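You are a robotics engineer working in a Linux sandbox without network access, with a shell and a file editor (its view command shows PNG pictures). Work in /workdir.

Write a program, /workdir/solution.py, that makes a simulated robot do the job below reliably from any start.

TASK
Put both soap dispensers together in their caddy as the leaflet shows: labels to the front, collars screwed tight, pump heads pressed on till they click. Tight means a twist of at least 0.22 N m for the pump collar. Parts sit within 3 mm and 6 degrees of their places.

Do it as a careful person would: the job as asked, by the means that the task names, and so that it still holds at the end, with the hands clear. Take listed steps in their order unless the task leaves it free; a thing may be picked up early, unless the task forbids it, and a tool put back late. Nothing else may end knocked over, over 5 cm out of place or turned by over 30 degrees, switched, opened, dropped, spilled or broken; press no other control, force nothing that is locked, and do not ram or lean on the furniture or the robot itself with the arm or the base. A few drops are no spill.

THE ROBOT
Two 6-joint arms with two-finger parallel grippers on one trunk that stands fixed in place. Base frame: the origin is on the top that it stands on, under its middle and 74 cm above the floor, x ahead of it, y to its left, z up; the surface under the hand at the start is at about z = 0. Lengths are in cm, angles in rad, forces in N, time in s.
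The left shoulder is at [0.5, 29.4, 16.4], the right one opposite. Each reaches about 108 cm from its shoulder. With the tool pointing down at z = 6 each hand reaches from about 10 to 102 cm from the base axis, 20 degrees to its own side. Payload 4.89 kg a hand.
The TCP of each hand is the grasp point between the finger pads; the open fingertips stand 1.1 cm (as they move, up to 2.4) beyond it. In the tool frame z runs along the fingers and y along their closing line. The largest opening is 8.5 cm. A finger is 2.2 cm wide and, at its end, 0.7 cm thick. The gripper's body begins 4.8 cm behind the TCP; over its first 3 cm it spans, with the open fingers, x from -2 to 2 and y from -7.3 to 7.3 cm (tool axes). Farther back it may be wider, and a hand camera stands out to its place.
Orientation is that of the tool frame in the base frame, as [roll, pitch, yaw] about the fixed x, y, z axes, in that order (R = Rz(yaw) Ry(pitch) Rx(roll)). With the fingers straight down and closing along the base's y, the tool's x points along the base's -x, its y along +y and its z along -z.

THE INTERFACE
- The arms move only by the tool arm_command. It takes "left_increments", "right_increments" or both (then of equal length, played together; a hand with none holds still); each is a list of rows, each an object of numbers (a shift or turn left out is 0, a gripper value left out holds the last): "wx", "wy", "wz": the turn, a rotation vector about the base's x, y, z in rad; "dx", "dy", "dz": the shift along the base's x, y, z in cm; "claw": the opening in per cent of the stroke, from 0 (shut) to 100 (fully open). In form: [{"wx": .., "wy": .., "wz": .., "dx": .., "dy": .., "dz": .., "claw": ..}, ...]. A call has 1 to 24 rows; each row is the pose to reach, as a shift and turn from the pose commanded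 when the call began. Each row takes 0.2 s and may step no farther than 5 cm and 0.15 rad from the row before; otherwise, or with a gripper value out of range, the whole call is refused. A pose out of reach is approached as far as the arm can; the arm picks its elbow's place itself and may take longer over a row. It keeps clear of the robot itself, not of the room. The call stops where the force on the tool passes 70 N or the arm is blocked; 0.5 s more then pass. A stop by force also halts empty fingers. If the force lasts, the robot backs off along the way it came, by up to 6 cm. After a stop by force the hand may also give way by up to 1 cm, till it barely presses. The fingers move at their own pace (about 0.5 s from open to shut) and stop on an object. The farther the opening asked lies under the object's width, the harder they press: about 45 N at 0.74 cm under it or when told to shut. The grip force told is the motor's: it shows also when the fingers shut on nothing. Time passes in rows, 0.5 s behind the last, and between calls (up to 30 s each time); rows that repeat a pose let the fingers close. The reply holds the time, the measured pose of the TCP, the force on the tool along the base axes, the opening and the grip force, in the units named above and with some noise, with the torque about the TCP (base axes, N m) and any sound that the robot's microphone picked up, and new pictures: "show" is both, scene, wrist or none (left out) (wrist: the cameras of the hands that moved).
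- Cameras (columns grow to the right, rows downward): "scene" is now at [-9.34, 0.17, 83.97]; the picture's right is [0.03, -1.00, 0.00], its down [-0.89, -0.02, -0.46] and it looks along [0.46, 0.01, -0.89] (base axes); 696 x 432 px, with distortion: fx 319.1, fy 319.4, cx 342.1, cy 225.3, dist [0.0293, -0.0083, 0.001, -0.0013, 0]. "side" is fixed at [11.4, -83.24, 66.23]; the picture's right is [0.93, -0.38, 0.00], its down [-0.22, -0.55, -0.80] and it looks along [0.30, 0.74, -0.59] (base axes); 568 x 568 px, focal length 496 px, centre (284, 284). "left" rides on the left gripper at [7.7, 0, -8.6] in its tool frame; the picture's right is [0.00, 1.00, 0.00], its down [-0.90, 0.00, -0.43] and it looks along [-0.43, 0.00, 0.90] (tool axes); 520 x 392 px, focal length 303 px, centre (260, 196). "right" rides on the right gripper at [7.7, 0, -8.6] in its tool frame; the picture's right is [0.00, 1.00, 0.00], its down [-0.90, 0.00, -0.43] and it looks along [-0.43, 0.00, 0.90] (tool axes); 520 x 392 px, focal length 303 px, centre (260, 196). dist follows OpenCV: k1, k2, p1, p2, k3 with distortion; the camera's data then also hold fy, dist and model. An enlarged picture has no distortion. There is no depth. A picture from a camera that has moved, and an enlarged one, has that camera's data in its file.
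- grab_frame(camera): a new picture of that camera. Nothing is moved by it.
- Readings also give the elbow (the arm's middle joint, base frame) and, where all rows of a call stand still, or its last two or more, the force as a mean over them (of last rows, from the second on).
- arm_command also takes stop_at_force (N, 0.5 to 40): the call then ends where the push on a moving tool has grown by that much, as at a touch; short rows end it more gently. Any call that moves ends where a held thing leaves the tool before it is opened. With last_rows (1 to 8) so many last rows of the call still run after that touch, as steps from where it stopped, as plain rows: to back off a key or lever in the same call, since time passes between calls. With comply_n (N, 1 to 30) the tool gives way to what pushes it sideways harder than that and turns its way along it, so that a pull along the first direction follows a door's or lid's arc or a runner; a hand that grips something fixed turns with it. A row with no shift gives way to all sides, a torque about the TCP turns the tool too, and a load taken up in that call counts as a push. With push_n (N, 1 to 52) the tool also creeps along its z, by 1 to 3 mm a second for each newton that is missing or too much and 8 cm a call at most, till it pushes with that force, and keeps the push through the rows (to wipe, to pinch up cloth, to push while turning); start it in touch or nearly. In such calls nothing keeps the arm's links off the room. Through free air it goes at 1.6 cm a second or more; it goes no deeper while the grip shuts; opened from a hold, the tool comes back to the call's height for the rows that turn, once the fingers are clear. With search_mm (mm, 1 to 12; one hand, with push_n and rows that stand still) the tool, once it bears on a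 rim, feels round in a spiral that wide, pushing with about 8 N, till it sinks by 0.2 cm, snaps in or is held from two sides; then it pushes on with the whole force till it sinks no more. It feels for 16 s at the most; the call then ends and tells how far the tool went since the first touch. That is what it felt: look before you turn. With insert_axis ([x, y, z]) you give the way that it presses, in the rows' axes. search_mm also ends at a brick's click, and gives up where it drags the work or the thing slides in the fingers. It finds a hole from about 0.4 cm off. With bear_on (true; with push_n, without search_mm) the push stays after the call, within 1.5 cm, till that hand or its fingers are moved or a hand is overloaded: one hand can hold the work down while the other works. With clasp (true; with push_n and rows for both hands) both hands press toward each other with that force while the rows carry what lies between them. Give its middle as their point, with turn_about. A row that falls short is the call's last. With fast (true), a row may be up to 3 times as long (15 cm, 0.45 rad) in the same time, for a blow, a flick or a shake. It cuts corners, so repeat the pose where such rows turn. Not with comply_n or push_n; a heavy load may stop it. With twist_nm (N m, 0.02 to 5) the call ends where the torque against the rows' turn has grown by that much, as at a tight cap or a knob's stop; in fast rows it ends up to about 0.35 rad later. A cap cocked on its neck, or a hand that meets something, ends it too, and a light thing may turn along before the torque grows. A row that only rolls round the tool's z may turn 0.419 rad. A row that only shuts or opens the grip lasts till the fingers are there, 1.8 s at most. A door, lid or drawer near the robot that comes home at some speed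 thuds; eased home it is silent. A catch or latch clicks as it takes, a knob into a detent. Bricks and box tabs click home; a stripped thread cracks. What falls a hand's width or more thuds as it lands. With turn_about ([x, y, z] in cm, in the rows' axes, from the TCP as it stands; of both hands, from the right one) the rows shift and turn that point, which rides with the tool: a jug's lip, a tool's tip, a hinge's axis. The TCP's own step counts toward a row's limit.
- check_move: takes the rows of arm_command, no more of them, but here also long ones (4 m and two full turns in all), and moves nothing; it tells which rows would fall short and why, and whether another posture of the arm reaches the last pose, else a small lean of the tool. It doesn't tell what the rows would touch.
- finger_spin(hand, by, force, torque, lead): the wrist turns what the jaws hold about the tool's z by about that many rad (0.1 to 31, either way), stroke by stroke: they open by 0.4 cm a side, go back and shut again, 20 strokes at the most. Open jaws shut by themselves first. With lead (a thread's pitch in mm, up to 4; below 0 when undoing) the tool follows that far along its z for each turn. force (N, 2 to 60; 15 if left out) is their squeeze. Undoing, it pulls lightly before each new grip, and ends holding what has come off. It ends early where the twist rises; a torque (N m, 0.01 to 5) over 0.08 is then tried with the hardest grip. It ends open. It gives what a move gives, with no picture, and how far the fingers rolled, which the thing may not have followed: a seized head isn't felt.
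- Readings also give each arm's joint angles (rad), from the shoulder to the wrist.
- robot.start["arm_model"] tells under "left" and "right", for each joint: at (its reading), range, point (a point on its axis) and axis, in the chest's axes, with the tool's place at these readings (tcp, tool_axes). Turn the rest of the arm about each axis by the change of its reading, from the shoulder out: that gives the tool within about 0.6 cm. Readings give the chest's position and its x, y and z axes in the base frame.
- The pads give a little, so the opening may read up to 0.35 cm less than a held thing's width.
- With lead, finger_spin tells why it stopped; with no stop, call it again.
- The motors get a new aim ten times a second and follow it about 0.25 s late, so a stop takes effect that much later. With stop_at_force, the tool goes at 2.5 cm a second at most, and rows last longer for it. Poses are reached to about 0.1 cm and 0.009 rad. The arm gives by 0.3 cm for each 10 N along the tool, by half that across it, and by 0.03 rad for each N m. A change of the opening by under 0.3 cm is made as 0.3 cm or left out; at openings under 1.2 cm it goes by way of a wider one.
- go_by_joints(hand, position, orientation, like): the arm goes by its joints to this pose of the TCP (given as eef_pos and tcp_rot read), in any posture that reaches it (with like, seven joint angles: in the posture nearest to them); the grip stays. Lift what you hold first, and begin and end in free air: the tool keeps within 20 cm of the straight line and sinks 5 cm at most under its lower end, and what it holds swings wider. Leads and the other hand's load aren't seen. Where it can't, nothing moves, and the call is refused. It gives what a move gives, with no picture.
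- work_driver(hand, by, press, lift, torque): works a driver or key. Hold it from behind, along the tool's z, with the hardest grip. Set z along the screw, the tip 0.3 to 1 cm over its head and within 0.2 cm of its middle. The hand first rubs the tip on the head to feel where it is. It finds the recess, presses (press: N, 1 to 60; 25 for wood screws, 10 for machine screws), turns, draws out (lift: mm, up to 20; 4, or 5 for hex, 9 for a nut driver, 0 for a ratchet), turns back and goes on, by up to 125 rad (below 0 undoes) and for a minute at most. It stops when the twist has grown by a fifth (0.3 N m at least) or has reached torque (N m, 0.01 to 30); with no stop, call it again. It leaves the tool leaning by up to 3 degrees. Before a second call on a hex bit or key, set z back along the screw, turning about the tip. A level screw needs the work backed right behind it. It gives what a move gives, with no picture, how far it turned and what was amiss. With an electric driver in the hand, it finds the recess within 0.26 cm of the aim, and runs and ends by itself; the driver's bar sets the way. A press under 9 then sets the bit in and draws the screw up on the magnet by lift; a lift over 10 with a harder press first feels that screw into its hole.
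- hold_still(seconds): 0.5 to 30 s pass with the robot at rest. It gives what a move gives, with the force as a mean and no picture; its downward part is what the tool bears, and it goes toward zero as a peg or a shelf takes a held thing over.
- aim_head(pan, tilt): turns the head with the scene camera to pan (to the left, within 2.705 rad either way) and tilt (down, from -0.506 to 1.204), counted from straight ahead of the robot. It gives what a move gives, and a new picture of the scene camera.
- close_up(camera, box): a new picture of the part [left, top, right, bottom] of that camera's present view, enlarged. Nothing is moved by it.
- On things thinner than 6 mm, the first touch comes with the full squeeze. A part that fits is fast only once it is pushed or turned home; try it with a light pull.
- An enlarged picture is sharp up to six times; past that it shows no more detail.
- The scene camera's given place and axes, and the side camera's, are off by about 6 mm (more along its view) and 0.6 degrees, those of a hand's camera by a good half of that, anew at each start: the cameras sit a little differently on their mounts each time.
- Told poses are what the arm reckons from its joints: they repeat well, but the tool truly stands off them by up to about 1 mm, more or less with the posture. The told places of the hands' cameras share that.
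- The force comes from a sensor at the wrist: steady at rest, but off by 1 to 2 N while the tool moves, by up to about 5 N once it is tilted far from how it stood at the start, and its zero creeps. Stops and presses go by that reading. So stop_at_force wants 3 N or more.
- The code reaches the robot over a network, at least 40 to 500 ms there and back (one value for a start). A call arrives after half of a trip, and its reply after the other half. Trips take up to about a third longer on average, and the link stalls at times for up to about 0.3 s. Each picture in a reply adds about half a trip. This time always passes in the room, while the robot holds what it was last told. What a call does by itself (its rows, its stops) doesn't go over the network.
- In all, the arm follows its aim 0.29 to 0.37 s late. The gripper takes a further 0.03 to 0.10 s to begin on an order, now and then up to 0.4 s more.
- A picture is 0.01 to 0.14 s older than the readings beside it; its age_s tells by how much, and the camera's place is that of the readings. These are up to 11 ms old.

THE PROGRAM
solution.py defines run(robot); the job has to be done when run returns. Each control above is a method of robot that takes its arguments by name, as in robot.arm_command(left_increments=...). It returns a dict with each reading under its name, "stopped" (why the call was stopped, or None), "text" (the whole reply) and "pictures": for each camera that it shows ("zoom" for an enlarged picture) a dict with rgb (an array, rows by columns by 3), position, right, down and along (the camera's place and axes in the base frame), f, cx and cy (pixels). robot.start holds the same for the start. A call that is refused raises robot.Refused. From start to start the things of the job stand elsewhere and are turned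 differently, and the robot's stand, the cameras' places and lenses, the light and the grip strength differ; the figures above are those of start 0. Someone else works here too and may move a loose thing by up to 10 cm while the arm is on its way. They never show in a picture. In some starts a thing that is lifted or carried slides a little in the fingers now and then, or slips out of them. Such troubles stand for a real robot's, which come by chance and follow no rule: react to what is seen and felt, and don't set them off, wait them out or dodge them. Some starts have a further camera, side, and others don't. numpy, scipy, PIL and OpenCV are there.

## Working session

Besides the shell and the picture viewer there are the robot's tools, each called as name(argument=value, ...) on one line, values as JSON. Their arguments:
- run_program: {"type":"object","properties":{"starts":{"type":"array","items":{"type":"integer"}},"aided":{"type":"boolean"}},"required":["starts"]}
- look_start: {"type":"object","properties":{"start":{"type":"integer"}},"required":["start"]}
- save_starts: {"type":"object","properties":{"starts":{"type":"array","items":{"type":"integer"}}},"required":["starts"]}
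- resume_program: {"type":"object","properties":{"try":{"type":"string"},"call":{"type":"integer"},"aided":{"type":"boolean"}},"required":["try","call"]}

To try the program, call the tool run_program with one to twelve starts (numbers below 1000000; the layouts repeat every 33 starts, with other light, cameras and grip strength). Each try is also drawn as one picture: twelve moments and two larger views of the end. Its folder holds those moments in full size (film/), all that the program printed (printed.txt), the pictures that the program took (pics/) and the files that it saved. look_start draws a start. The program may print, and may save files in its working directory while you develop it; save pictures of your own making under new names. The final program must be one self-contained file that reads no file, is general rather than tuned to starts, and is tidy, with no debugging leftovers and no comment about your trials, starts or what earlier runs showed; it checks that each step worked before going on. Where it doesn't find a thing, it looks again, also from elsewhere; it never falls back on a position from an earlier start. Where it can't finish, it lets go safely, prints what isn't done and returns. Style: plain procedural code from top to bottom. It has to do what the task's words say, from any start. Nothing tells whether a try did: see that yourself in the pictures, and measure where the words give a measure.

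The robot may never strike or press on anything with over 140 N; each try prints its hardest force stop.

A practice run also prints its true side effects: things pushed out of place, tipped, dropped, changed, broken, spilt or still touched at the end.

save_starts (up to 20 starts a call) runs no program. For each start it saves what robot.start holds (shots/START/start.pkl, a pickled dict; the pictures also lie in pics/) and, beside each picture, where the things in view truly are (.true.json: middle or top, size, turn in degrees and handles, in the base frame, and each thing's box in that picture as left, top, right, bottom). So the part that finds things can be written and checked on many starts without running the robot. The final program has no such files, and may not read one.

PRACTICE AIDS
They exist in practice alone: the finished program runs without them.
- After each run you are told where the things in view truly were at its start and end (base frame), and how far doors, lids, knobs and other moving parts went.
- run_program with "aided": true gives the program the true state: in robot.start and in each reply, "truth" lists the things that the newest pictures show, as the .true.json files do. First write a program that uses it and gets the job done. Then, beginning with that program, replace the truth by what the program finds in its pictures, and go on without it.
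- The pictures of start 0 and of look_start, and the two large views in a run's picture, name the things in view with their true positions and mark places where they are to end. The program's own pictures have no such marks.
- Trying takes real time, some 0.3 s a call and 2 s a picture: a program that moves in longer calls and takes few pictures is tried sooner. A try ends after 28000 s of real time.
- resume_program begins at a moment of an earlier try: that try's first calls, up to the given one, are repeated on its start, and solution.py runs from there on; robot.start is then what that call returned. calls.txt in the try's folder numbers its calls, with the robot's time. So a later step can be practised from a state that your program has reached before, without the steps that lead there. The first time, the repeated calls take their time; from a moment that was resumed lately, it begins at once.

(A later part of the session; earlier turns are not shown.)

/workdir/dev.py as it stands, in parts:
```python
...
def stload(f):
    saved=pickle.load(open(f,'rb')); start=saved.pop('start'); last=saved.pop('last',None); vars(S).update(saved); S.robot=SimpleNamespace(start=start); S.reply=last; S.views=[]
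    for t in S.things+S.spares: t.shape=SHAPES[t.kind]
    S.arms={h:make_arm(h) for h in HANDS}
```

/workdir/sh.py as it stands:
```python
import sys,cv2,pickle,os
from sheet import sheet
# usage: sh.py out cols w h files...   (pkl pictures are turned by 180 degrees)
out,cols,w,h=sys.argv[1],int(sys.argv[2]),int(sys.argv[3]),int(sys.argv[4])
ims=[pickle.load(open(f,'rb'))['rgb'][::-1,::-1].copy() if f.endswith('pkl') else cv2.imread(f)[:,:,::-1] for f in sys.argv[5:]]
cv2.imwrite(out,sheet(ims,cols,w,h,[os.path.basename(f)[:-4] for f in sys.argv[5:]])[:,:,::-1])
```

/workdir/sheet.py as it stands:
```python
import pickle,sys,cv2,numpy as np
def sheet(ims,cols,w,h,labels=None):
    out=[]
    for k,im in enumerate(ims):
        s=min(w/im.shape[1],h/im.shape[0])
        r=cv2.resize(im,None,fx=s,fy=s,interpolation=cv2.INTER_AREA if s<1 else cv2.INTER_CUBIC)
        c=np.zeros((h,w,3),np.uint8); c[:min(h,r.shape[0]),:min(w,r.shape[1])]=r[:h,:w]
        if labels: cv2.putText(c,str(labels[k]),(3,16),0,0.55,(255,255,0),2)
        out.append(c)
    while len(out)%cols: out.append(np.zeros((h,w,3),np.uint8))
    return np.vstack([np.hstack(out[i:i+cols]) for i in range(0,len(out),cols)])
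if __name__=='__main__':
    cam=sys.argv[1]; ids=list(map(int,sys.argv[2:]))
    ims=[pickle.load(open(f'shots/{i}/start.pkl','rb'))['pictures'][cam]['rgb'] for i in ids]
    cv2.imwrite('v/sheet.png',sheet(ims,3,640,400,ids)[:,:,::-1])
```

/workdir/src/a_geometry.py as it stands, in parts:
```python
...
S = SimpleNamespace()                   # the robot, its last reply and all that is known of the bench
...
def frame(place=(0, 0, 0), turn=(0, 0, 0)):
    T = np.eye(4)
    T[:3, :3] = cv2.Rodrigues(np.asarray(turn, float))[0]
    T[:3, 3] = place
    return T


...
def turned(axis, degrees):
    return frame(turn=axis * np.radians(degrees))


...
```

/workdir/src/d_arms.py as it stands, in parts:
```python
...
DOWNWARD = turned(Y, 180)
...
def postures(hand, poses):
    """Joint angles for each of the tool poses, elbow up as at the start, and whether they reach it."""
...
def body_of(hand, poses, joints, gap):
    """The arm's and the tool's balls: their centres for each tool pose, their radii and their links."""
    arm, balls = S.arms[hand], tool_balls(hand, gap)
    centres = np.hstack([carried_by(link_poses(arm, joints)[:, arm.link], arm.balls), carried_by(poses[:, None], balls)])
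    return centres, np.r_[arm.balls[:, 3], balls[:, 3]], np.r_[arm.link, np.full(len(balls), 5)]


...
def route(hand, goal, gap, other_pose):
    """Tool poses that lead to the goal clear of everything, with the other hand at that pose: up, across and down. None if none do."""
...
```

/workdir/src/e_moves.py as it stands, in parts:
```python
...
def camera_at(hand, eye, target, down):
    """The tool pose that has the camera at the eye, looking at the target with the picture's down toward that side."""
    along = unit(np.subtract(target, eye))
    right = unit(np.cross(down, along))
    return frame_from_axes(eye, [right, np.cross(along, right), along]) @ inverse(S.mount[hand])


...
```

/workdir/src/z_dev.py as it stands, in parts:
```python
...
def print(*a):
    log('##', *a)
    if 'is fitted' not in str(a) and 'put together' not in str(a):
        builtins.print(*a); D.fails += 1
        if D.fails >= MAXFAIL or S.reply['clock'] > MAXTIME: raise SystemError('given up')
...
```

```bash
cd /workdir && awk '/install \[\(.head/{f=1} f' runs/020_start12/log.txt | grep -v 'close_up' | cut -c1-300 | head -75
```

```text
===== install [('head', 'green bottle')] call 259 cpu 44 real 1248
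    plan 20 right cost-0.7 gap4.0 directTrue p[ 36.04 -10.54   4.25] z[-0.  0. -1.] y[0.02 1.   0.  ]
260 645s R travel<grasp<fetch<install n9  p[ 35.96 -10.51  10.25] tilt0 yaw-1 gap4.00 g0 F[-0.4  0.2  0.2]  
    recognise head 0.50 at[ 36.02 -10.58   1.  ] tilt0.0 yaw-180 err[ 0.1  -0.08 -0.  ] truetilt0 dyaw0
    plan 20 right cost-1.1 gap4.0 directTrue p[ 36.02 -10.58   4.25] z[-0. -0. -1.] y[-0.  1. -0.]
262 647s R grasp<fetch<install n1  p[ 36.05 -10.56  10.26] tilt0 yaw0 gap4.00 g0 F[-0.3 -0.1  0.4]  
263 650s R feel<grasp<fetch<install n14 {'stop_at_force': 8} p[ 36.05 -10.58   4.2 ] tilt0 yaw0 gap4.00 g0 F[-0.4 -0.2  0.2]  
264 652s R set_gap<take_hold<grasp<fetch n1  p[ 36.05 -10.57   4.22] tilt0 yaw-0 gap2.59 g36 F[-0.1  0.   1. ]  
265 653s R glide<rise<lift<fetch n1  p[ 36.01 -10.59   5.2 ] tilt0 yaw-0 gap2.59 g36 F[-0.3 -0.2 -0.2]  
266 654s R glide<lift<fetch<install n2  p[ 36.05 -10.59   9.2 ] tilt0 yaw-0 gap2.59 g35 F[-0.2  0.1 -0.5]  
267 656s R travel<reach_one<put_on<install n7  p[32.92  0.46 25.94] tilt0 yaw-5 gap2.59 g36 F[ 0.  -0.2  0. ]  
    grip [ 0.03 -0.1   3.24] axis [ 0.  0. -1.] head 0.44 at[32.88  0.36 22.7 ] tilt0.1 yaw174 err[-0.04 -0.11 -0.  ] truetilt1 dyaw0
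    seat True [0.47, 0.26] caddy 0.61 at[33.61  7.11  0.  ] tilt0.0 yaw175 err[-0.09 -0.09  0.  ] truetilt0 dyaw0 insert 0.26 at[33.21  2.5   2.3 ] tilt0.0 yaw175 err[ 0.01 -0.1  -0.  ] truetilt0 dyaw-10
271 659s R glide<put_on<install n2  p[33.31  2.54 21.59] tilt0 yaw-5 gap2.59 g36 F[-0.1 -0.3  0. ]  
272 660s R glide<put_on<install n1  p[33.22  2.63 19.72] tilt0 yaw-4 gap2.59 g36 F[-0.1  0.1  0. ]  
273 663s R feel<put_on<install n11 {'stop_at_force': 5} p[33.28  2.54 18.54] tilt0 yaw-5 gap2.59 g36 F[-0.3 -0.4  1. ] STOP stopped in row 11 (right hand): touch 
274 668s R feel<press_home<install n20 {'stop_at_force': 22} p[33.32  2.64 17.76] tilt0 yaw-5 gap2.59 g36 F[-2.8 -3.2 17.2]  heard: snap
275 669s R press_home<install n1  p[33.31  2.59 17.75] tilt0 yaw-5 gap2.59 g37 F[-2.  -0.9 16.8]  
    grip [ 0.02 -0.11  3.26] axis [ 0.  0. -1.] head 0.46 at[33.29  2.49 14.49] tilt0.2 yaw175 err[ 0.06 -0.09 -0.01] truetilt1 dyaw-0
277 672s R set_gap<let_go<install n1  p[33.3   2.59 17.76] tilt0 yaw-5 gap3.83 g0 F[-0.1  0.2  0.5]  
278 673s R glide<rise<install n3  p[33.24  2.48 23.07] tilt0 yaw-5 gap3.83 g0 F[-0.3  0.1 -0.2]  
## 673 s: the right arm was held up
    plan 22 right cost-1.0 gap4.0 directTrue p[33.28  2.48 17.75] z[ 0.  0. -1.] y[0.09 1.   0.  ]
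279 675s R travel<grasp<fetch<install n2  p[33.24  2.47 23.71] tilt0 yaw-6 gap4.13 g0 F[-0.3  0.  -0.3]  
    recognise head 0.35 at[33.25  2.54 14.56] tilt0.9 yaw175 err[ 0.03 -0.06  0.07] truetilt1 dyaw-0
    plan 22 right cost-1.0 gap4.0 directTrue p[33.26  2.49 17.81] z[-0.    0.02 -1.  ] y[0.09 1.   0.02]
281 677s R grasp<fetch<install n1  p[33.33  2.43 23.83] tilt1 yaw-5 gap4.13 g0 F[-0.3 -0.1 -0.4]  
282 681s R feel<grasp<fetch<install n14 {'stop_at_force': 8} p[33.25  2.49 17.81] tilt1 yaw-5 gap4.13 g0 F[0.  0.5 0.6]  
283 682s R set_gap<take_hold<grasp<fetch n1  p[33.26  2.51 17.81] tilt1 yaw-5 gap2.59 g35 F[-0.6  0.3  0.7]  
284 685s R feel<press_home<install n11 {'stop_at_force': 22} p[33.25  2.55 17.78] tilt1 yaw-5 gap2.59 g34 F[-1.1 -0.1 16.4]  
285 690s R feel<press_home<install n15 {'stop_at_force': 32} p[33.37  2.55 17.13] tilt2 yaw-5 gap2.57 g43 F[-3.5 -0.1 27.9]  
286 691s R press_home<install n1  p[33.3   2.5  17.17] tilt2 yaw-5 gap2.57 g43 F[ 1.9  1.9 13.4]  
    grip [-0.   -0.11  2.65] axis [-0.    0.01 -1.  ] head 0.43 at[33.3   2.46 14.51] tilt1.1 yaw175 err[ 0.08 -0.14 -0.08] truetilt2 dyaw-0
288 693s R set_gap<let_go<install n1  p[33.32  2.52 17.18] tilt2 yaw-5 gap3.81 g0 F[-0.1  0.2  0.3]  
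289 694s R glide<rise<install n3  p[33.09  2.4  22.65] tilt1 yaw-5 gap3.81 g0 F[-0.3  0.   0. ]  
    home True [ 0.07  0.04 -0.  ] head 0.41 at[33.29  2.54 14.55] tilt0.0 yaw175 err[ 0.07 -0.04 -0.05] truetilt1 dyaw0
## 694 s: the head is fitted (green bottle)
===== install [('head', 'amber bottle')] call 290 cpu 47 real 1393
    plan 20 right cost-0.4 gap4.0 directTrue p[ 35.99 -19.54   4.25] z[-0.  0. -1.] y[0.43 0.9  0.  ]
291 698s R travel<grasp<fetch<install n9  p[ 36.01 -19.57  10.19] tilt0 yaw-26 gap4.08 g0 F[ 0.2 -0.1 -0.1]  
    recognise head 0.38 at[ 35.98 -19.57   1.  ] tilt0.0 yaw179 err[ 0.05 -0.06  0.  ] truetilt0 dyaw-1
    plan 20 right cost-0.7 gap4.0 directTrue p[ 35.98 -19.57   4.25] z[-0. -0. -1.] y[ 0.43  0.9  -0.  ]
293 700s R grasp<fetch<install n1  p[ 36.03 -19.59  10.29] tilt0 yaw-26 gap4.13 g0 F[-0.3 -0.1  0.1]  
294 703s R feel<grasp<fetch<install n13 {'stop_at_force': 8} p[ 36.   -19.54   4.23] tilt0 yaw-26 gap4.08 g0 F[-0.3  0.1  0.4]  
295 704s R set_gap<take_hold<grasp<fetch n1  p[ 36.   -19.54   4.23] tilt0 yaw-26 gap2.59 g35 F[0.  0.  0.8]  
296 706s R glide<rise<lift<fetch n1  p[ 35.96 -19.55   5.22] tilt0 yaw-26 gap2.59 g36 F[ 0.1 -0.3 -0.6]  
297 707s R glide<lift<fetch<install n2  p[ 35.95 -19.55   9.22] tilt0 yaw-26 gap2.59 g36 F[-0.3 -0.2 -0.4]  
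298 710s R travel<reach_one<put_on<install n12  p[33.14  9.96 25.94] tilt0 yaw-30 gap2.59 g36 F[-0.1 -0.4  0. ]  
    grip [ 0.   -0.11  3.24] axis [-0.    0.01 -1.  ] head 0.41 at[33.11  9.87 22.7 ] tilt0.3 yaw175 err[-0.02 -0.11 -0.  ] truetilt0 dyaw-1
    seat True [0.45, 0.3] caddy 0.61 at[33.59  7.12  0.  ] tilt0.0 yaw175 err[-0.11 -0.08  0.  ] truetilt0 dyaw0 insert 0.26 at[34.05 11.63  2.3 ] tilt0.0 yaw175 err[-0.05 -0.07  0.  ] truetilt0 dyaw-41
302 713s R glide<put_on<install n2  p[34.08 11.62 21.63] tilt1 yaw-30 gap2.59 g36 F[-0.5 -0.4  0.1]  
303 714s R glide<put_on<install n1  p[34.13 11.74 19.64] tilt0 yaw-30 gap2.59 g36 F[ 0.  -0.2  0.4]  
304 717s R feel<put_on<install n11 {'stop_at_force': 5} p[34.07 11.69 18.46] tilt1 yaw-30 gap2.59 g36 F[-0.2  0.  -1.5] STOP stopped in row 11 (right hand): touch 
305 722s R feel<press_home<install n20 {'stop_at_force': 22} p[34.12 11.75 17.79] tilt1 yaw-30 gap2.59 g37 F[-2.2 -2.1 16.6]  heard: snap
306 723s R press_home<install n1  p[34.11 11.74 17.78] tilt1 yaw-30 gap2.59 g37 F[-1.3 -0.5 15.6]  
    grip [-0.   -0.11  3.24] axis [-0.    0.01 -1.  ] head 0.35 at[34.09 11.67 14.54] tilt0.3 yaw175 err[-0.04 -0.13  0.04] truetilt0 dyaw-1
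308 725s R set_gap<let_go<install n1  p[34.11 11.74 17.79] tilt1 yaw-30 gap3.81 g0 F[-0.2  0.1  0.4]  
309 726s R glide<rise<install n3  p[34.05 11.61 23.1 ] tilt1 yaw-30 gap3.83 g0 F[-0.1 -0.2 -0.3]  
## 726 s: the right arm was held up
    plan 22 right cost-0.3 gap4.0 directTrue p[34.07 11.66 17.79] z[ 0.01  0.   -1.  ] y[0.5  0.87 0.  ]
310 728s R travel<grasp<fetch<install n2  p[33.94 11.68 23.81] tilt0 yaw-30 gap4.13 g0 F[-0.2 -0.6 -0.1]  
    recognise head 0.44 at[34.11 11.62 14.53] tilt1.2 yaw175 err[-0.02 -0.05  0.02] truetilt0 dyaw-1
    plan 22 right cost-0.3 gap4.0 directTrue p[34.09 11.69 17.78] z[ 0.01 -0.02 -1.  ] y[ 0.5   0.87 -0.01]
312 730s R grasp<fetch<install n1  p[34.14 11.81 23.78] tilt1 yaw-30 gap4.13 g0 F[-0.2 -0.2  0. ]  
313 734s R feel<grasp<fetch<install n14 {'stop_at_force': 8} p[34.1  11.69 17.77] tilt1 yaw-30 gap4.13 g0 F[-0.4 -0.1  0.4]  
314 735s R set_gap<take_hold<grasp<fetch n1  p[34.11 11.7  17.8 ] tilt1 yaw-29 gap2.59 g35 F[0.  0.3 1. ]  
315 738s R feel<press_home<install n11 {'stop_at_force': 22} p[34.11 11.7  17.79] tilt1 yaw-29 gap2.59 g35 F[-1.5 -0.7 17.9]  
316 743s R feel<press_home<install n15 {'stop_at_force': 32} p[34.16 11.77 17.17] tilt1 yaw-30 gap2.57 g43 F[-0.5 -3.6 27. ]  
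317 744s R press_home<install n1  p[34.17 11.73 17.18] tilt1 yaw-30 gap2.57 g43 F[ 1.3  1.5 13.5]  
    grip [ 0.15 -0.1   2.62] axis [-0.05  0.   -1.  ] head 0.36 at[33.99 11.67 14.56] tilt2.3 yaw177 err[-0.09 -0.05  0.12] truetilt1 dyaw-0
319 746s R set_gap<let_go<install n1  p[34.17 11.73 17.2 ] tilt1 yaw-30 gap3.81 g0 F[-0.1 -0.2  0.1]  
320 747s R glide<rise<install n3  p[33.97 11.64 22.53] tilt1 yaw-29 gap3.81 g0 F[-0.5  0.1 -0.1]  
## 747 s: the right arm was held up
    plan 22 right cost-0.4 gap4.0 directTrue p[34.12 11.66 17.81] z[-0.04  0.   -1.  ] y[ 0.48  0.88 -0.02]
321 749s R travel<grasp<fetch<install n2  p[34.38 11.65 23.88] tilt2 yaw-28 gap4.08 g0 F[-0.2  0.  -0.1]  
```

```bash
cd /workdir && for s in 12 7; do grep -h 'tighten\|seat True\|home ' runs/020_start$s/log.txt | grep -v 'set_gap\|glide' | awk '/tighten/{f=1} f' | cut -c1-250 | head -16; echo; done; grep -n 'finger_spin' runs/020_start12/calls.txt; grep -B8 -A3 'slipped' runs/020_start10/log.txt | cut -c1-300
```

```text
182 404s R tighten<install n0 {'by': 25, 'force': 20, 'torque': 0.3, 'lead': 3} p[33.68  2.56 13.54] tilt0 yaw-112 gap5.21 g0 F[ 0.5 -0.1 -0.3]  fingers rolled: 18.675 | strokes: 7
187 418s R tighten<install n20 {'twist_nm': 0.27} p[33.58  2.44 13.67] tilt0 yaw44 gap3.56 g43 F[ 0.2 -0.3 -0.1]  
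188 431s R tighten<install n0 {'by': 25, 'force': 20, 'torque': 0.3, 'lead': 3} p[33.56  2.48 13.68] tilt0 yaw25 gap5.32 g0 F[ 0.1  0.2 -0.3] STOP the twist at the wrist rose to the torque asked for fingers rolled: 0.244 | strokes: 2
192 438s R tighten<install n20 {'twist_nm': 0.27} p[33.61  2.44 13.68] tilt0 yaw54 gap3.56 g44 F[0.4 0.2 0. ] STOP stopped in row 9 (right hand): the torque grew by the amount asked 
    home True [ 0.11  0.06 -0.  ] collar 0.52 at[33.7   2.47 10.8 ] tilt0.0 yaw-180 err[ 0.   -0.13 -0.  ] truetilt0 dyaw-18
    seat True [0.53, 0.32] caddy 0.61 at[33.88  7.09 -0.  ] tilt0.0 yaw178 err[-0.02 -0.11 -0.  ] truetilt0 dyaw-0 insert 0.26 at[34.18 11.66  2.3 ] tilt0.0 yaw178 err[-0.02 -0.04 -0.  ] truetilt0 dyaw-43
211 534s R tighten<install n0 {'by': 25, 'force': 20, 'torque': 0.3, 'lead': 3} p[34.08 11.72 13.75] tilt0 yaw-97 gap5.32 g0 F[ 0.4 -0.1  0.1]  fingers rolled: 18.151 | strokes: 7
215 546s R tighten<install n20 {'twist_nm': 0.27} p[34.13 11.65 13.65] tilt0 yaw29 gap3.56 g43 F[-1.  -0.6  0.6]  
216 573s R tighten<install n0 {'by': 25, 'force': 20, 'torque': 0.3, 'lead': 3} p[34.07 11.82 13.47] tilt0 yaw71 gap5.32 g0 F[ 0.6 -0.2  0. ] STOP the twist at the wrist rose to the torque asked for fingers rolled: 3.194 | strokes: 4
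220 580s R tighten<install n20 {'twist_nm': 0.27} p[34.15 11.75 13.67] tilt0 yaw39 gap3.51 g43 F[-0.4  0.   0.4] STOP stopped in row 9 (right hand): the torque grew by the amount asked 
    home True [-0.12  0.01 -0.  ] collar 0.47 at[34.05 11.67 10.8 ] tilt0.0 yaw178 err[ 0.05 -0.03 -0.  ] truetilt0 dyaw144
    seat True [0.42, 0.27] caddy 0.61 at[33.52  7.09  0.  ] tilt0.0 yaw175 err[-0.18 -0.11  0.  ] truetilt0 dyaw-0 insert 0.26 at[33.06  2.41  2.3 ] tilt0.0 yaw175 err[-0.14 -0.19  0.  ] truetilt0 dyaw-9
    home True [0.17 0.05 0.  ] sleeve 0.58 at[33.23  2.46 12.8 ] tilt0.0 yaw174 err[ 0.03 -0.04  0.  ] truetilt0 dyaw-108
    seat True [0.45, 0.29] caddy 0.61 at[33.58  7.11  0.  ] tilt0.0 yaw175 err[-0.12 -0.09  0.  ] truetilt0 dyaw0 insert 0.26 at[34.09 11.65  2.3 ] tilt0.0 yaw175 err[-0.01 -0.05  0.  ] truetilt0 dyaw-41
    home True [0.02 0.01 0.  ] sleeve 0.60 at[34.11 11.66 12.8 ] tilt0.0 yaw175 err[ 0.01 -0.04  0.  ] truetilt0 dyaw-138
    seat True [0.47, 0.26] caddy 0.61 at[33.61  7.11  0.  ] tilt0.0 yaw175 err[-0.09 -0.09  0.  ] truetilt0 dyaw0 insert 0.26 at[33.21  2.5   2.3 ] tilt0.0 yaw175 err[ 0.01 -0.1  -0.  ] truetilt0 dyaw-10

186 457s R tighten<install n0 {'by': 25, 'force': 20, 'torque': 0.3, 'lead': 3} p[34.95 14.92 13.84] tilt1 yaw-103 gap5.24 g0 F[ 0.   0.3 -0.1]  fingers rolled: 18.326 | strokes: 7
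190 471s R tighten<install n20 {'twist_nm': 0.27} p[35.06 15.05 13.59] tilt0 yaw33 gap3.57 g28 F[ 0.1 -1.7 -0.8]  
191 497s R tighten<install n0 {'by': 25, 'force': 20, 'torque': 0.3, 'lead': 3} p[35.03 15.05 13.47] tilt0 yaw62 gap5.32 g0 F[-0.1  0.3 -0.1] STOP the twist at the wrist rose to the torque asked for fingers rolled: 3.229 | strokes: 4
195 505s R tighten<install n20 {'twist_nm': 0.27} p[35.09 15.04 13.65] tilt0 yaw43 gap3.53 g28 F[ 0.  -0.1 -0.2] STOP stopped in row 7 (right hand): the torque grew by the amount asked 
    home True [-0.08 -0.15 -0.12] collar 0.54 at[34.98 14.92 10.67] tilt1.5 yaw-165 err[-0.    0.04 -0.13] truetilt0 dyaw177
    seat True [0.37, 0.25] caddy 0.36 at[36.27 10.47 -0.  ] tilt0.0 yaw-164 err[-0.04 -0.03 -0.  ] truetilt0 dyaw0 insert 0.41 at[37.59  6.1   2.3 ] tilt0.0 yaw-164 err[ 0.09  0.1  -0.  ] truetilt0 dyaw0
    seat True [0.41, 0.36] caddy 0.36 at[36.27 10.44 -0.  ] tilt0.0 yaw-164 err[-0.03 -0.06 -0.  ] truetilt0 dyaw0 insert 0.41 at[37.53  6.04  2.3 ] tilt0.0 yaw-164 err[ 0.03  0.04 -0.  ] truetilt0 dyaw0
225 621s R tighten<install n0 {'by': 25, 'force': 20, 'torque': 0.3, 'lead': 3} p[37.59  6.04 13.83] tilt1 yaw-108 gap5.24 g0 F[-0.7  0.1 -0.6]  fingers rolled: 18.151 | strokes: 7
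229 634s R tighten<install n20 {'twist_nm': 0.27} p[37.56  6.07 13.65] tilt0 yaw17 gap3.53 g27 F[-0.2  0.  -0.1]  
230 660s R tighten<install n0 {'by': 25, 'force': 20, 'torque': 0.3, 'lead': 3} p[37.55  6.   13.61] tilt0 yaw57 gap5.21 g0 F[-0.4  0.3 -0.6] STOP the twist at the wrist rose to the torque asked for fingers rolled: 3.229 | strokes: 4
234 666s R tighten<install n20 {'twist_nm': 0.27} p[37.54  6.08 13.61] tilt0 yaw29 gap3.53 g28 F[-0.1  0.1 -0.6] STOP stopped in row 5 (right hand): the torque grew by the amount asked 
    home True [ 0.04  0.01 -0.  ] collar 0.53 at[37.57  6.04 10.79] tilt0.0 yaw-164 err[-0.03 -0.06 -0.01] truetilt0 dyaw139
    seat True [0.34, 0.23] caddy 0.36 at[36.26 10.52 -0.  ] tilt0.0 yaw-164 err[-0.04  0.02 -0.  ] truetilt0 dyaw0 insert 0.27 at[35.1  15.02  2.3 ] tilt0.0 yaw-164 err[ 0.1   0.12 -0.  ] truetilt0 dyaw-7
    seat True [0.34, 0.31] caddy 0.36 at[36.22 10.55 -0.  ] tilt0.0 yaw-163 err[-0.08  0.05 -0.  ] truetilt0 dyaw1 insert 0.27 at[34.98 14.95  2.3 ] tilt0.0 yaw-163 err[-0.02  0.05 -0.  ] truetilt0 dyaw-6
    home True [0.1  0.02 0.  ] sleeve 0.53 at[35.08 14.96 12.8 ] tilt0.0 yaw-163 err[-0.02 -0.04 -0.  ] truetilt0 dyaw31
    seat True [0.42, 0.28] caddy 0.36 at[36.28 10.47 -0.  ] tilt0.0 yaw-164 err[-0.02 -0.03 -0.  ] truetilt0 dyaw0 insert 0.41 at[37.53  6.04  2.3 ] tilt0.0 yaw-164 err[ 0.03  0.04 -0.  ] truetilt0 dyaw6

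182:182 404.3 s finger_spin
188:188 430.9 s finger_spin
211:211 533.8 s finger_spin
216:216 572.9 s finger_spin
90 213s R travel<grasp<fetch<install n14  p[26.09 37.98  8.8 ] tilt0 yaw30 gap4.24 g0 F[0.2 0.  0.6]  
91 R close_up look<grasp<fetch<install
    recognise seal 0.64 at[26.02 37.85  0.  ] tilt0.0 yaw3 err[ 0.02 -0.05  0.  ] truetilt0 dyaw-169
    plan 138 right cost0.5 gap4.2 directTrue p[26.02 37.85  2.8 ] z[-0.  0. -1.] y[-0.55  0.84  0.  ]
92 216s R grasp<fetch<install n1  p[26.1  37.84  8.78] tilt0 yaw33 gap4.24 g0 F[-0.5 -0.8  0.3]  
93 219s R feel<grasp<fetch<install n14 {'stop_at_force': 8} p[25.99 37.87  2.86] tilt0 yaw33 gap4.24 g0 F[ 0.5 -0.3  0.5]  
94 221s R set_gap<take_hold<grasp<fetch n1  p[25.94 37.82  2.9 ] tilt0 yaw33 gap2.76 g20 F[0.  0.6 3.1]  
95 222s R glide<rise<lift<fetch n1  p[25.98 37.85  3.81] tilt0 yaw33 gap2.16 g0 F[ 0.  -0.3 -0.5] STOP stopped in row 1 (right hand): the held thing left the tool 
## 222 s: the seal slipped out of the fingers
96 224s R back_off n3  p[25.97 37.84  9.84] tilt0 yaw33 gap2.16 g0 F[-0.2  0.   0.1]  
97 227s L park<travel<overview<survey n6  p[41.01 28.03 54.03] tilt0 yaw0 gap8.53 g0 F[0.9 0.4 0.9]  
98 230s R travel<overview<survey<next_part n17  p[36.27 20.55 22.92] tilt8 yaw21 gap8.53 g0 F[-0.1  0.   0.3]  right hand out of reach, approached as far as the arm can: row 8 (row 8: the arm would meet the other arm; short by 3.5 cm and 0.035 rad)
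```

```bash
cd /workdir && ls runs/020_start3/d | tr '\n' ' '; python sh.py v/a.png 2 780 588 runs/020_start3/d/0141_home_insert.jpg runs/020_start3/d/0143*.jpg runs/020_start3/d/0130*.jpg  runs/020_start3/d/0229*.jpg; tail -12 runs/020_start3/log.txt | cut -c1-200
```

```text
0037_survey0.jpg 0037_survey1.jpg 0037_survey2.jpg 0037_survey3.jpg 0037_survey4.jpg 0037_survey5.jpg 0042_rec_green.jpg 0044_rec_green.jpg 0052_grip_green.jpg 0053_seat_bottle.jpg 0061_home_bottle.jpg 0065_rec_amber.jpg 0069_rec_amber.jpg 0076_grip_amber.jpg 0077_seat_bottle.jpg 0086_home_bottle.jpg 0088_rec_seal.jpg 0095_grip_seal.jpg 0097_seat_seal.jpg 0103_home_seal.jpg 0106_rec_seal.jpg 0113_grip_seal.jpg 0115_seat_seal.jpg 0121_home_seal.jpg 0123_rec_inser.jpg 0130_grip_inser.jpg 0132_seat_insert.jpg 0141_home_insert.jpg 0143_rec_inser.jpg 0159_survey0.jpg 0159_survey1.jpg 0159_survey2.jpg 0159_survey3.jpg 0159_survey4.jpg 0159_survey5.jpg 0159_survey6.jpg 0162_rec_inser.jpg 0169_grip_inser.jpg 0171_seat_insert.jpg 0175_grip_inser.jpg 0178_grip_inser.jpg 0180_seat_insert.jpg 0184_grip_inser.jpg 0188_grip_inser.jpg 0190_seat_insert.jpg 0194_grip_inser.jpg 0198_grip_inser.jpg 0200_seat_insert.jpg 0204_grip_inser.jpg 0207_grip_inser.jpg 0209_seat_insert.jpg 0213_grip_inser.jpg 0217_grip_inser.jpg 0219_seat_insert.jpg 0223_grip_inser.jpg 0229_home_insert.jpg 223 R close_up look<check_grip<put_on<install
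    grip [-0.11  0.02 12.91] axis [-0.  0. -1.] insert 0.13 at[34.55  9.62 10.27] tilt0.5 yaw-162 err[ 0.3   0.65 -0.03] truetilt8 dyaw-15
224 430s R put_on<install n2 {'push_n': 9, 'search_mm': 3, 'insert_axis': [0, 0, -1]} p[34.45  8.94 16.53] tilt7 yaw64 gap0.77 g43 F[0.1 0.2 0.3] STOP stopped in row 2 (right hand): it sank and bears 
225 431s R set_gap<let_go<install n1  p[34.44  8.93 16.53] tilt7 yaw64 gap1.99 g0 F[-0.5 -0.2 -0.8]  
226 432s R glide<rise<install n3  p[34.42  8.91 22.5 ] tilt7 yaw64 gap1.99 g0 F[-0.6  0.  -1.2]  
227 R close_up look<is_home<install
228 434s R travel<reach_one<is_home<install n7  p[27.14  6.65 22.  ] tilt0 yaw23 gap8.47 g0 F[ 0.1  0.3 -0.5]  
229 R close_up look<is_home<install
    home False [ 0.02 -0.01 -0.  ] insert 0.05 at[34.5   9.73  2.3 ] tilt0.0 yaw168 err[ 0.   -0.37  0.  ] truetilt0 dyaw-27
## 434 s: the insert does not sit as it should
GIVEN UP
cpu 62
```

View /workdir/v/a.png

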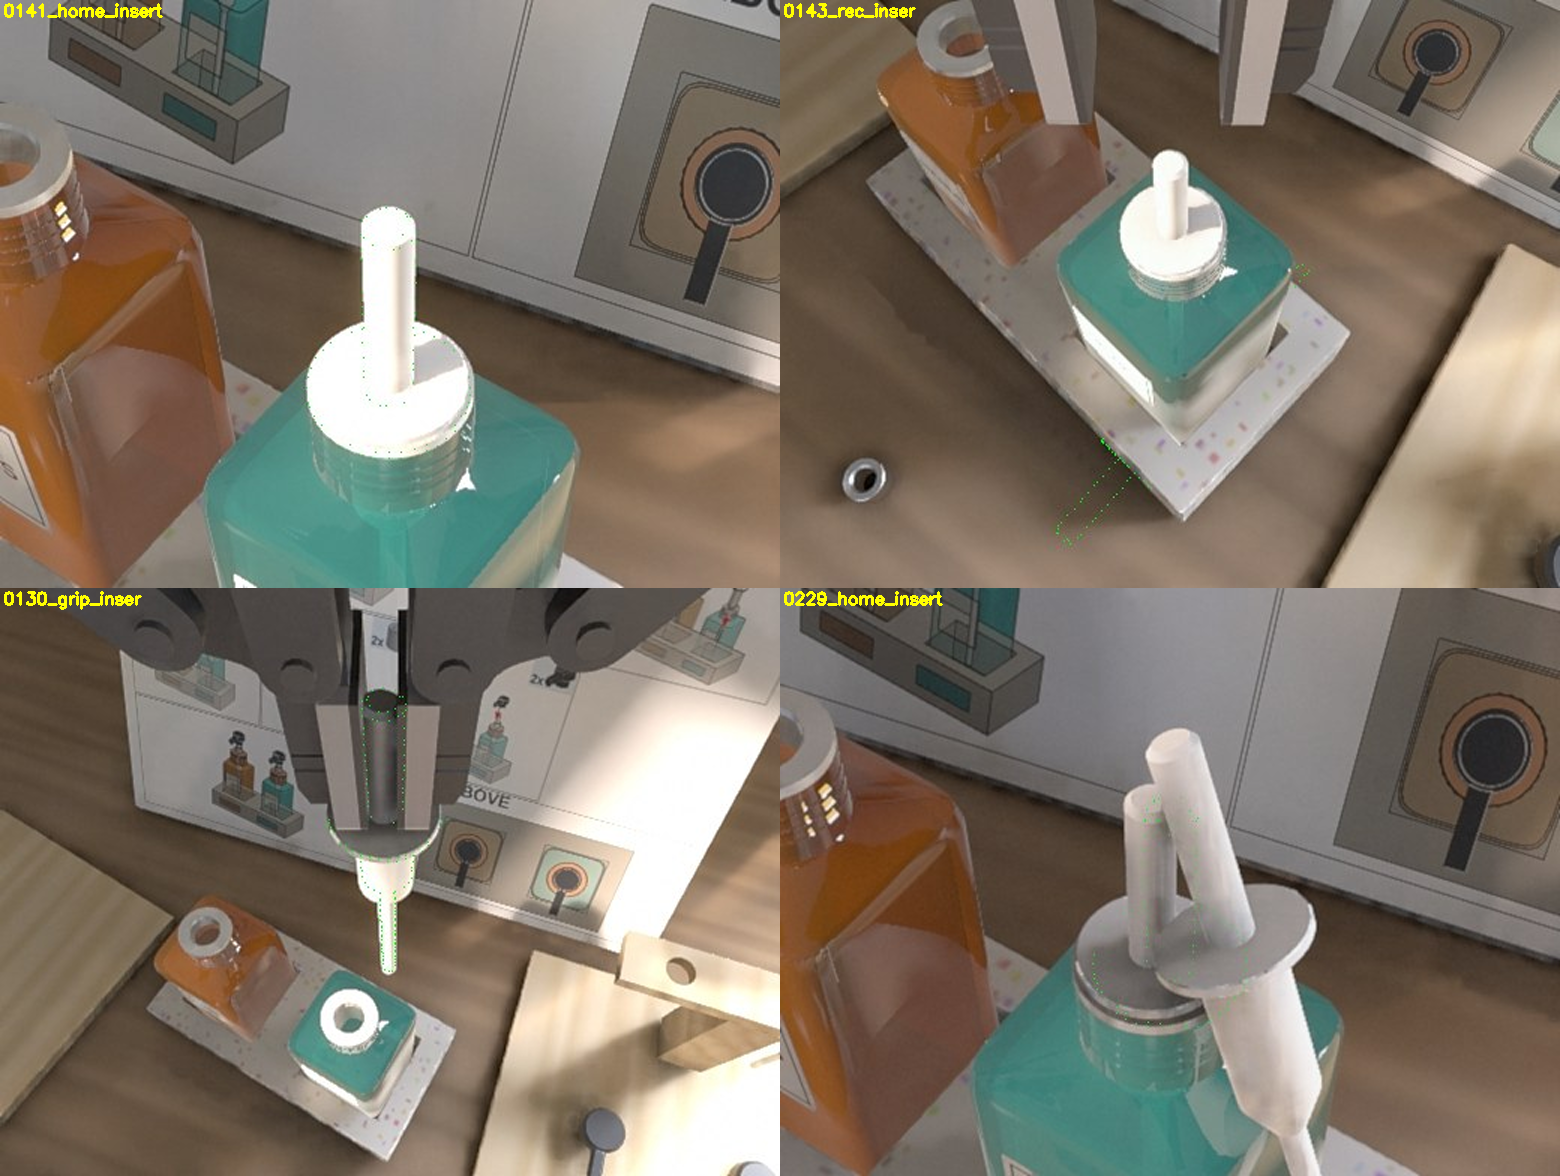

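```bash
cd /workdir && ls runs/020_start10/st; grep -n 'park<' runs/020_start10/log.txt | cut -c1-120; cat > /tmp/q.py <<'EOF'
import sys; sys.path.insert(0,'/workdir')
from dev import *
stload(sorted(glob.glob('/workdir/runs/020_start10/st/*.pkl'))[-1])
L=frame((41.01,28.03,54.03))@DOWNWARD
def rr(T):
    q,ok=postures('right',T[None]); c,r,l=body_of('right',T[None],q,8.5); q2,_=postures('left',L[None]); c2,r2,l2=body_of('left',L[None],q2,8.5)
    d=np.linalg.norm(c[0][:,None]-c2[0][None],axis=2)-r[:,None]-r2[None]; i,j=np.unravel_index(d.argmin(),d.shape)
    print(T[:3,3],ok,q,'room',d.min(),l[i],c[0,i],r[i],l2[j],c2[0,j],r2[j])
start=frame((25.97,37.84,9.84))@turned(Z,33)@DOWNWARD
S.reply=dict(S.reply); S.reply['right_eef_pos']=start[:3,3]; S.reply['right_tcp_rot']=Rotation.from_matrix(start[:3,:3]).as_euler('xyz')
off=4*np.array([np.cos(2.4),np.sin(2.4)]); goal=camera_at('right',(*((32,-12)+off),46),(32,-12,0),X)
P=route('right',goal,8.5,L)
for T in P[:12]: rr(T)
EOF
OPENBLAS_NUM_THREADS=1 python /tmp/q.py
```

```text
0000.pkl
0037.pkl
0063.pkl
0089.pkl
2:1 4s L park<travel<overview<survey n14  p[40.91 27.99 53.96] tilt0 yaw0 gap8.53 g0 F[-0.3  0.2 -0.6]  
9:8 16s R park<travel<overview<survey n5  p[ 40.08 -46.    42.01] tilt0 yaw0 gap8.53 g0 F[ 0.2  0.2 -0.2]  
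28:26 53s L park<travel<calibrate<survey n18  p[40.94 27.98 54.07] tilt0 yaw0 gap8.53 g0 F[ 0.3 -0.4 -0.4]  
68:43 109s R park<travel<reach_one<inspect n16  p[ 39.99 -45.92  41.98] tilt0 yaw0 gap8.53 g0 F[ 0.1 -0.1  0.2]  
112:70 168s L park<travel<grasp<fetch n18  p[34.99 10.06 59.97] tilt0 yaw0 gap8.53 g0 F[ 0.   1.3 -0.2]  
152:97 227s L park<travel<overview<survey n6  p[41.01 28.03 54.03] tilt0 yaw0 gap8.53 g0 F[0.9 0.4 0.9]  
[25.97  37.84  11.047] [ True] [[1.162 0.883 0.897 1.78  1.571 0.586]] room 4.9856411386410455 5 [18.066 33.303 20.547] 1.7 0 [ 5.812 32.102 16.42 ] 6.3
[28.144 35.416 13.096] [ True] [[1.123 0.831 0.933 1.744 1.564 0.579]] room 7.793630329798252 5 [20.244 31.286 22.784] 1.7 0 [ 5.812 32.102 16.42 ] 6.3
[30.224 32.709 15.198] [ True] [[1.081 0.776 0.972 1.706 1.557 0.571]] room 9.518371775716231 3 [36.379 19.288 39.807] 4.8 5 [40.26  23.43  53.333] 0.35
[31.972 30.037 17.112] [ True] [[1.042 0.724 1.009 1.67  1.55  0.564]] room 8.28622832900806 3 [37.999 16.744 41.9  ] 4.8 5 [40.26  23.43  53.333] 0.35
[33.584 27.105 19.06 ] [ True] [[1.    0.669 1.048 1.632 1.542 0.557]] room 7.410892214195452 3 [36.298 15.988 44.022] 4.8 5 [40.26  23.43  53.333] 0.35
[34.946 24.091 20.923] [ True] [[0.959 0.615 1.086 1.593 1.535 0.549]] room 7.101553421712716 3 [34.549 15.404 46.048] 4.8 5 [40.26  23.43  53.333] 0.35
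[36.11  20.845 22.791] [ True] [[0.915 0.557 1.127 1.553 1.527 0.541]] room 5.4959031870025665 5 [38.503 22.461 43.591] 4.1 5 [40.26  23.43  53.333] 0.35
[36.95  17.732 24.464] [ True] [[0.873 0.502 1.166 1.515 1.52  0.533]] room 4.600790190299229 5 [39.819 19.499 45.192] 4.1 5 [40.26  23.43  53.333] 0.35
[37.587 14.259 26.208] [ True] [[0.827 0.441 1.209 1.473 1.512 0.525]] room 5.250192725777829 5 [41.001 16.148 46.843] 4.1 5 [40.61  22.83  53.933] 0.4
[37.914 10.8   27.827] [ True] [[0.781 0.38  1.252 1.43  1.504 0.516]] room 7.0192132031504855 5 [41.889 12.763 48.354] 4.1 5 [41.41  22.83  53.933] 0.4
[37.941  7.386 29.317] [ True] [[0.735 0.319 1.295 1.388 1.496 0.508]] room 9.394173241281852 5 [42.485  9.372 49.723] 4.1 5 [41.81  21.58  57.783] 1.15
[37.634  3.717 30.802] [ True] [[0.684 0.252 1.343 1.341 1.487 0.498]] room 12.052610895725412 5 [42.813  5.669 51.059] 4.1 5 [41.81  21.58  57.783] 1.15
```

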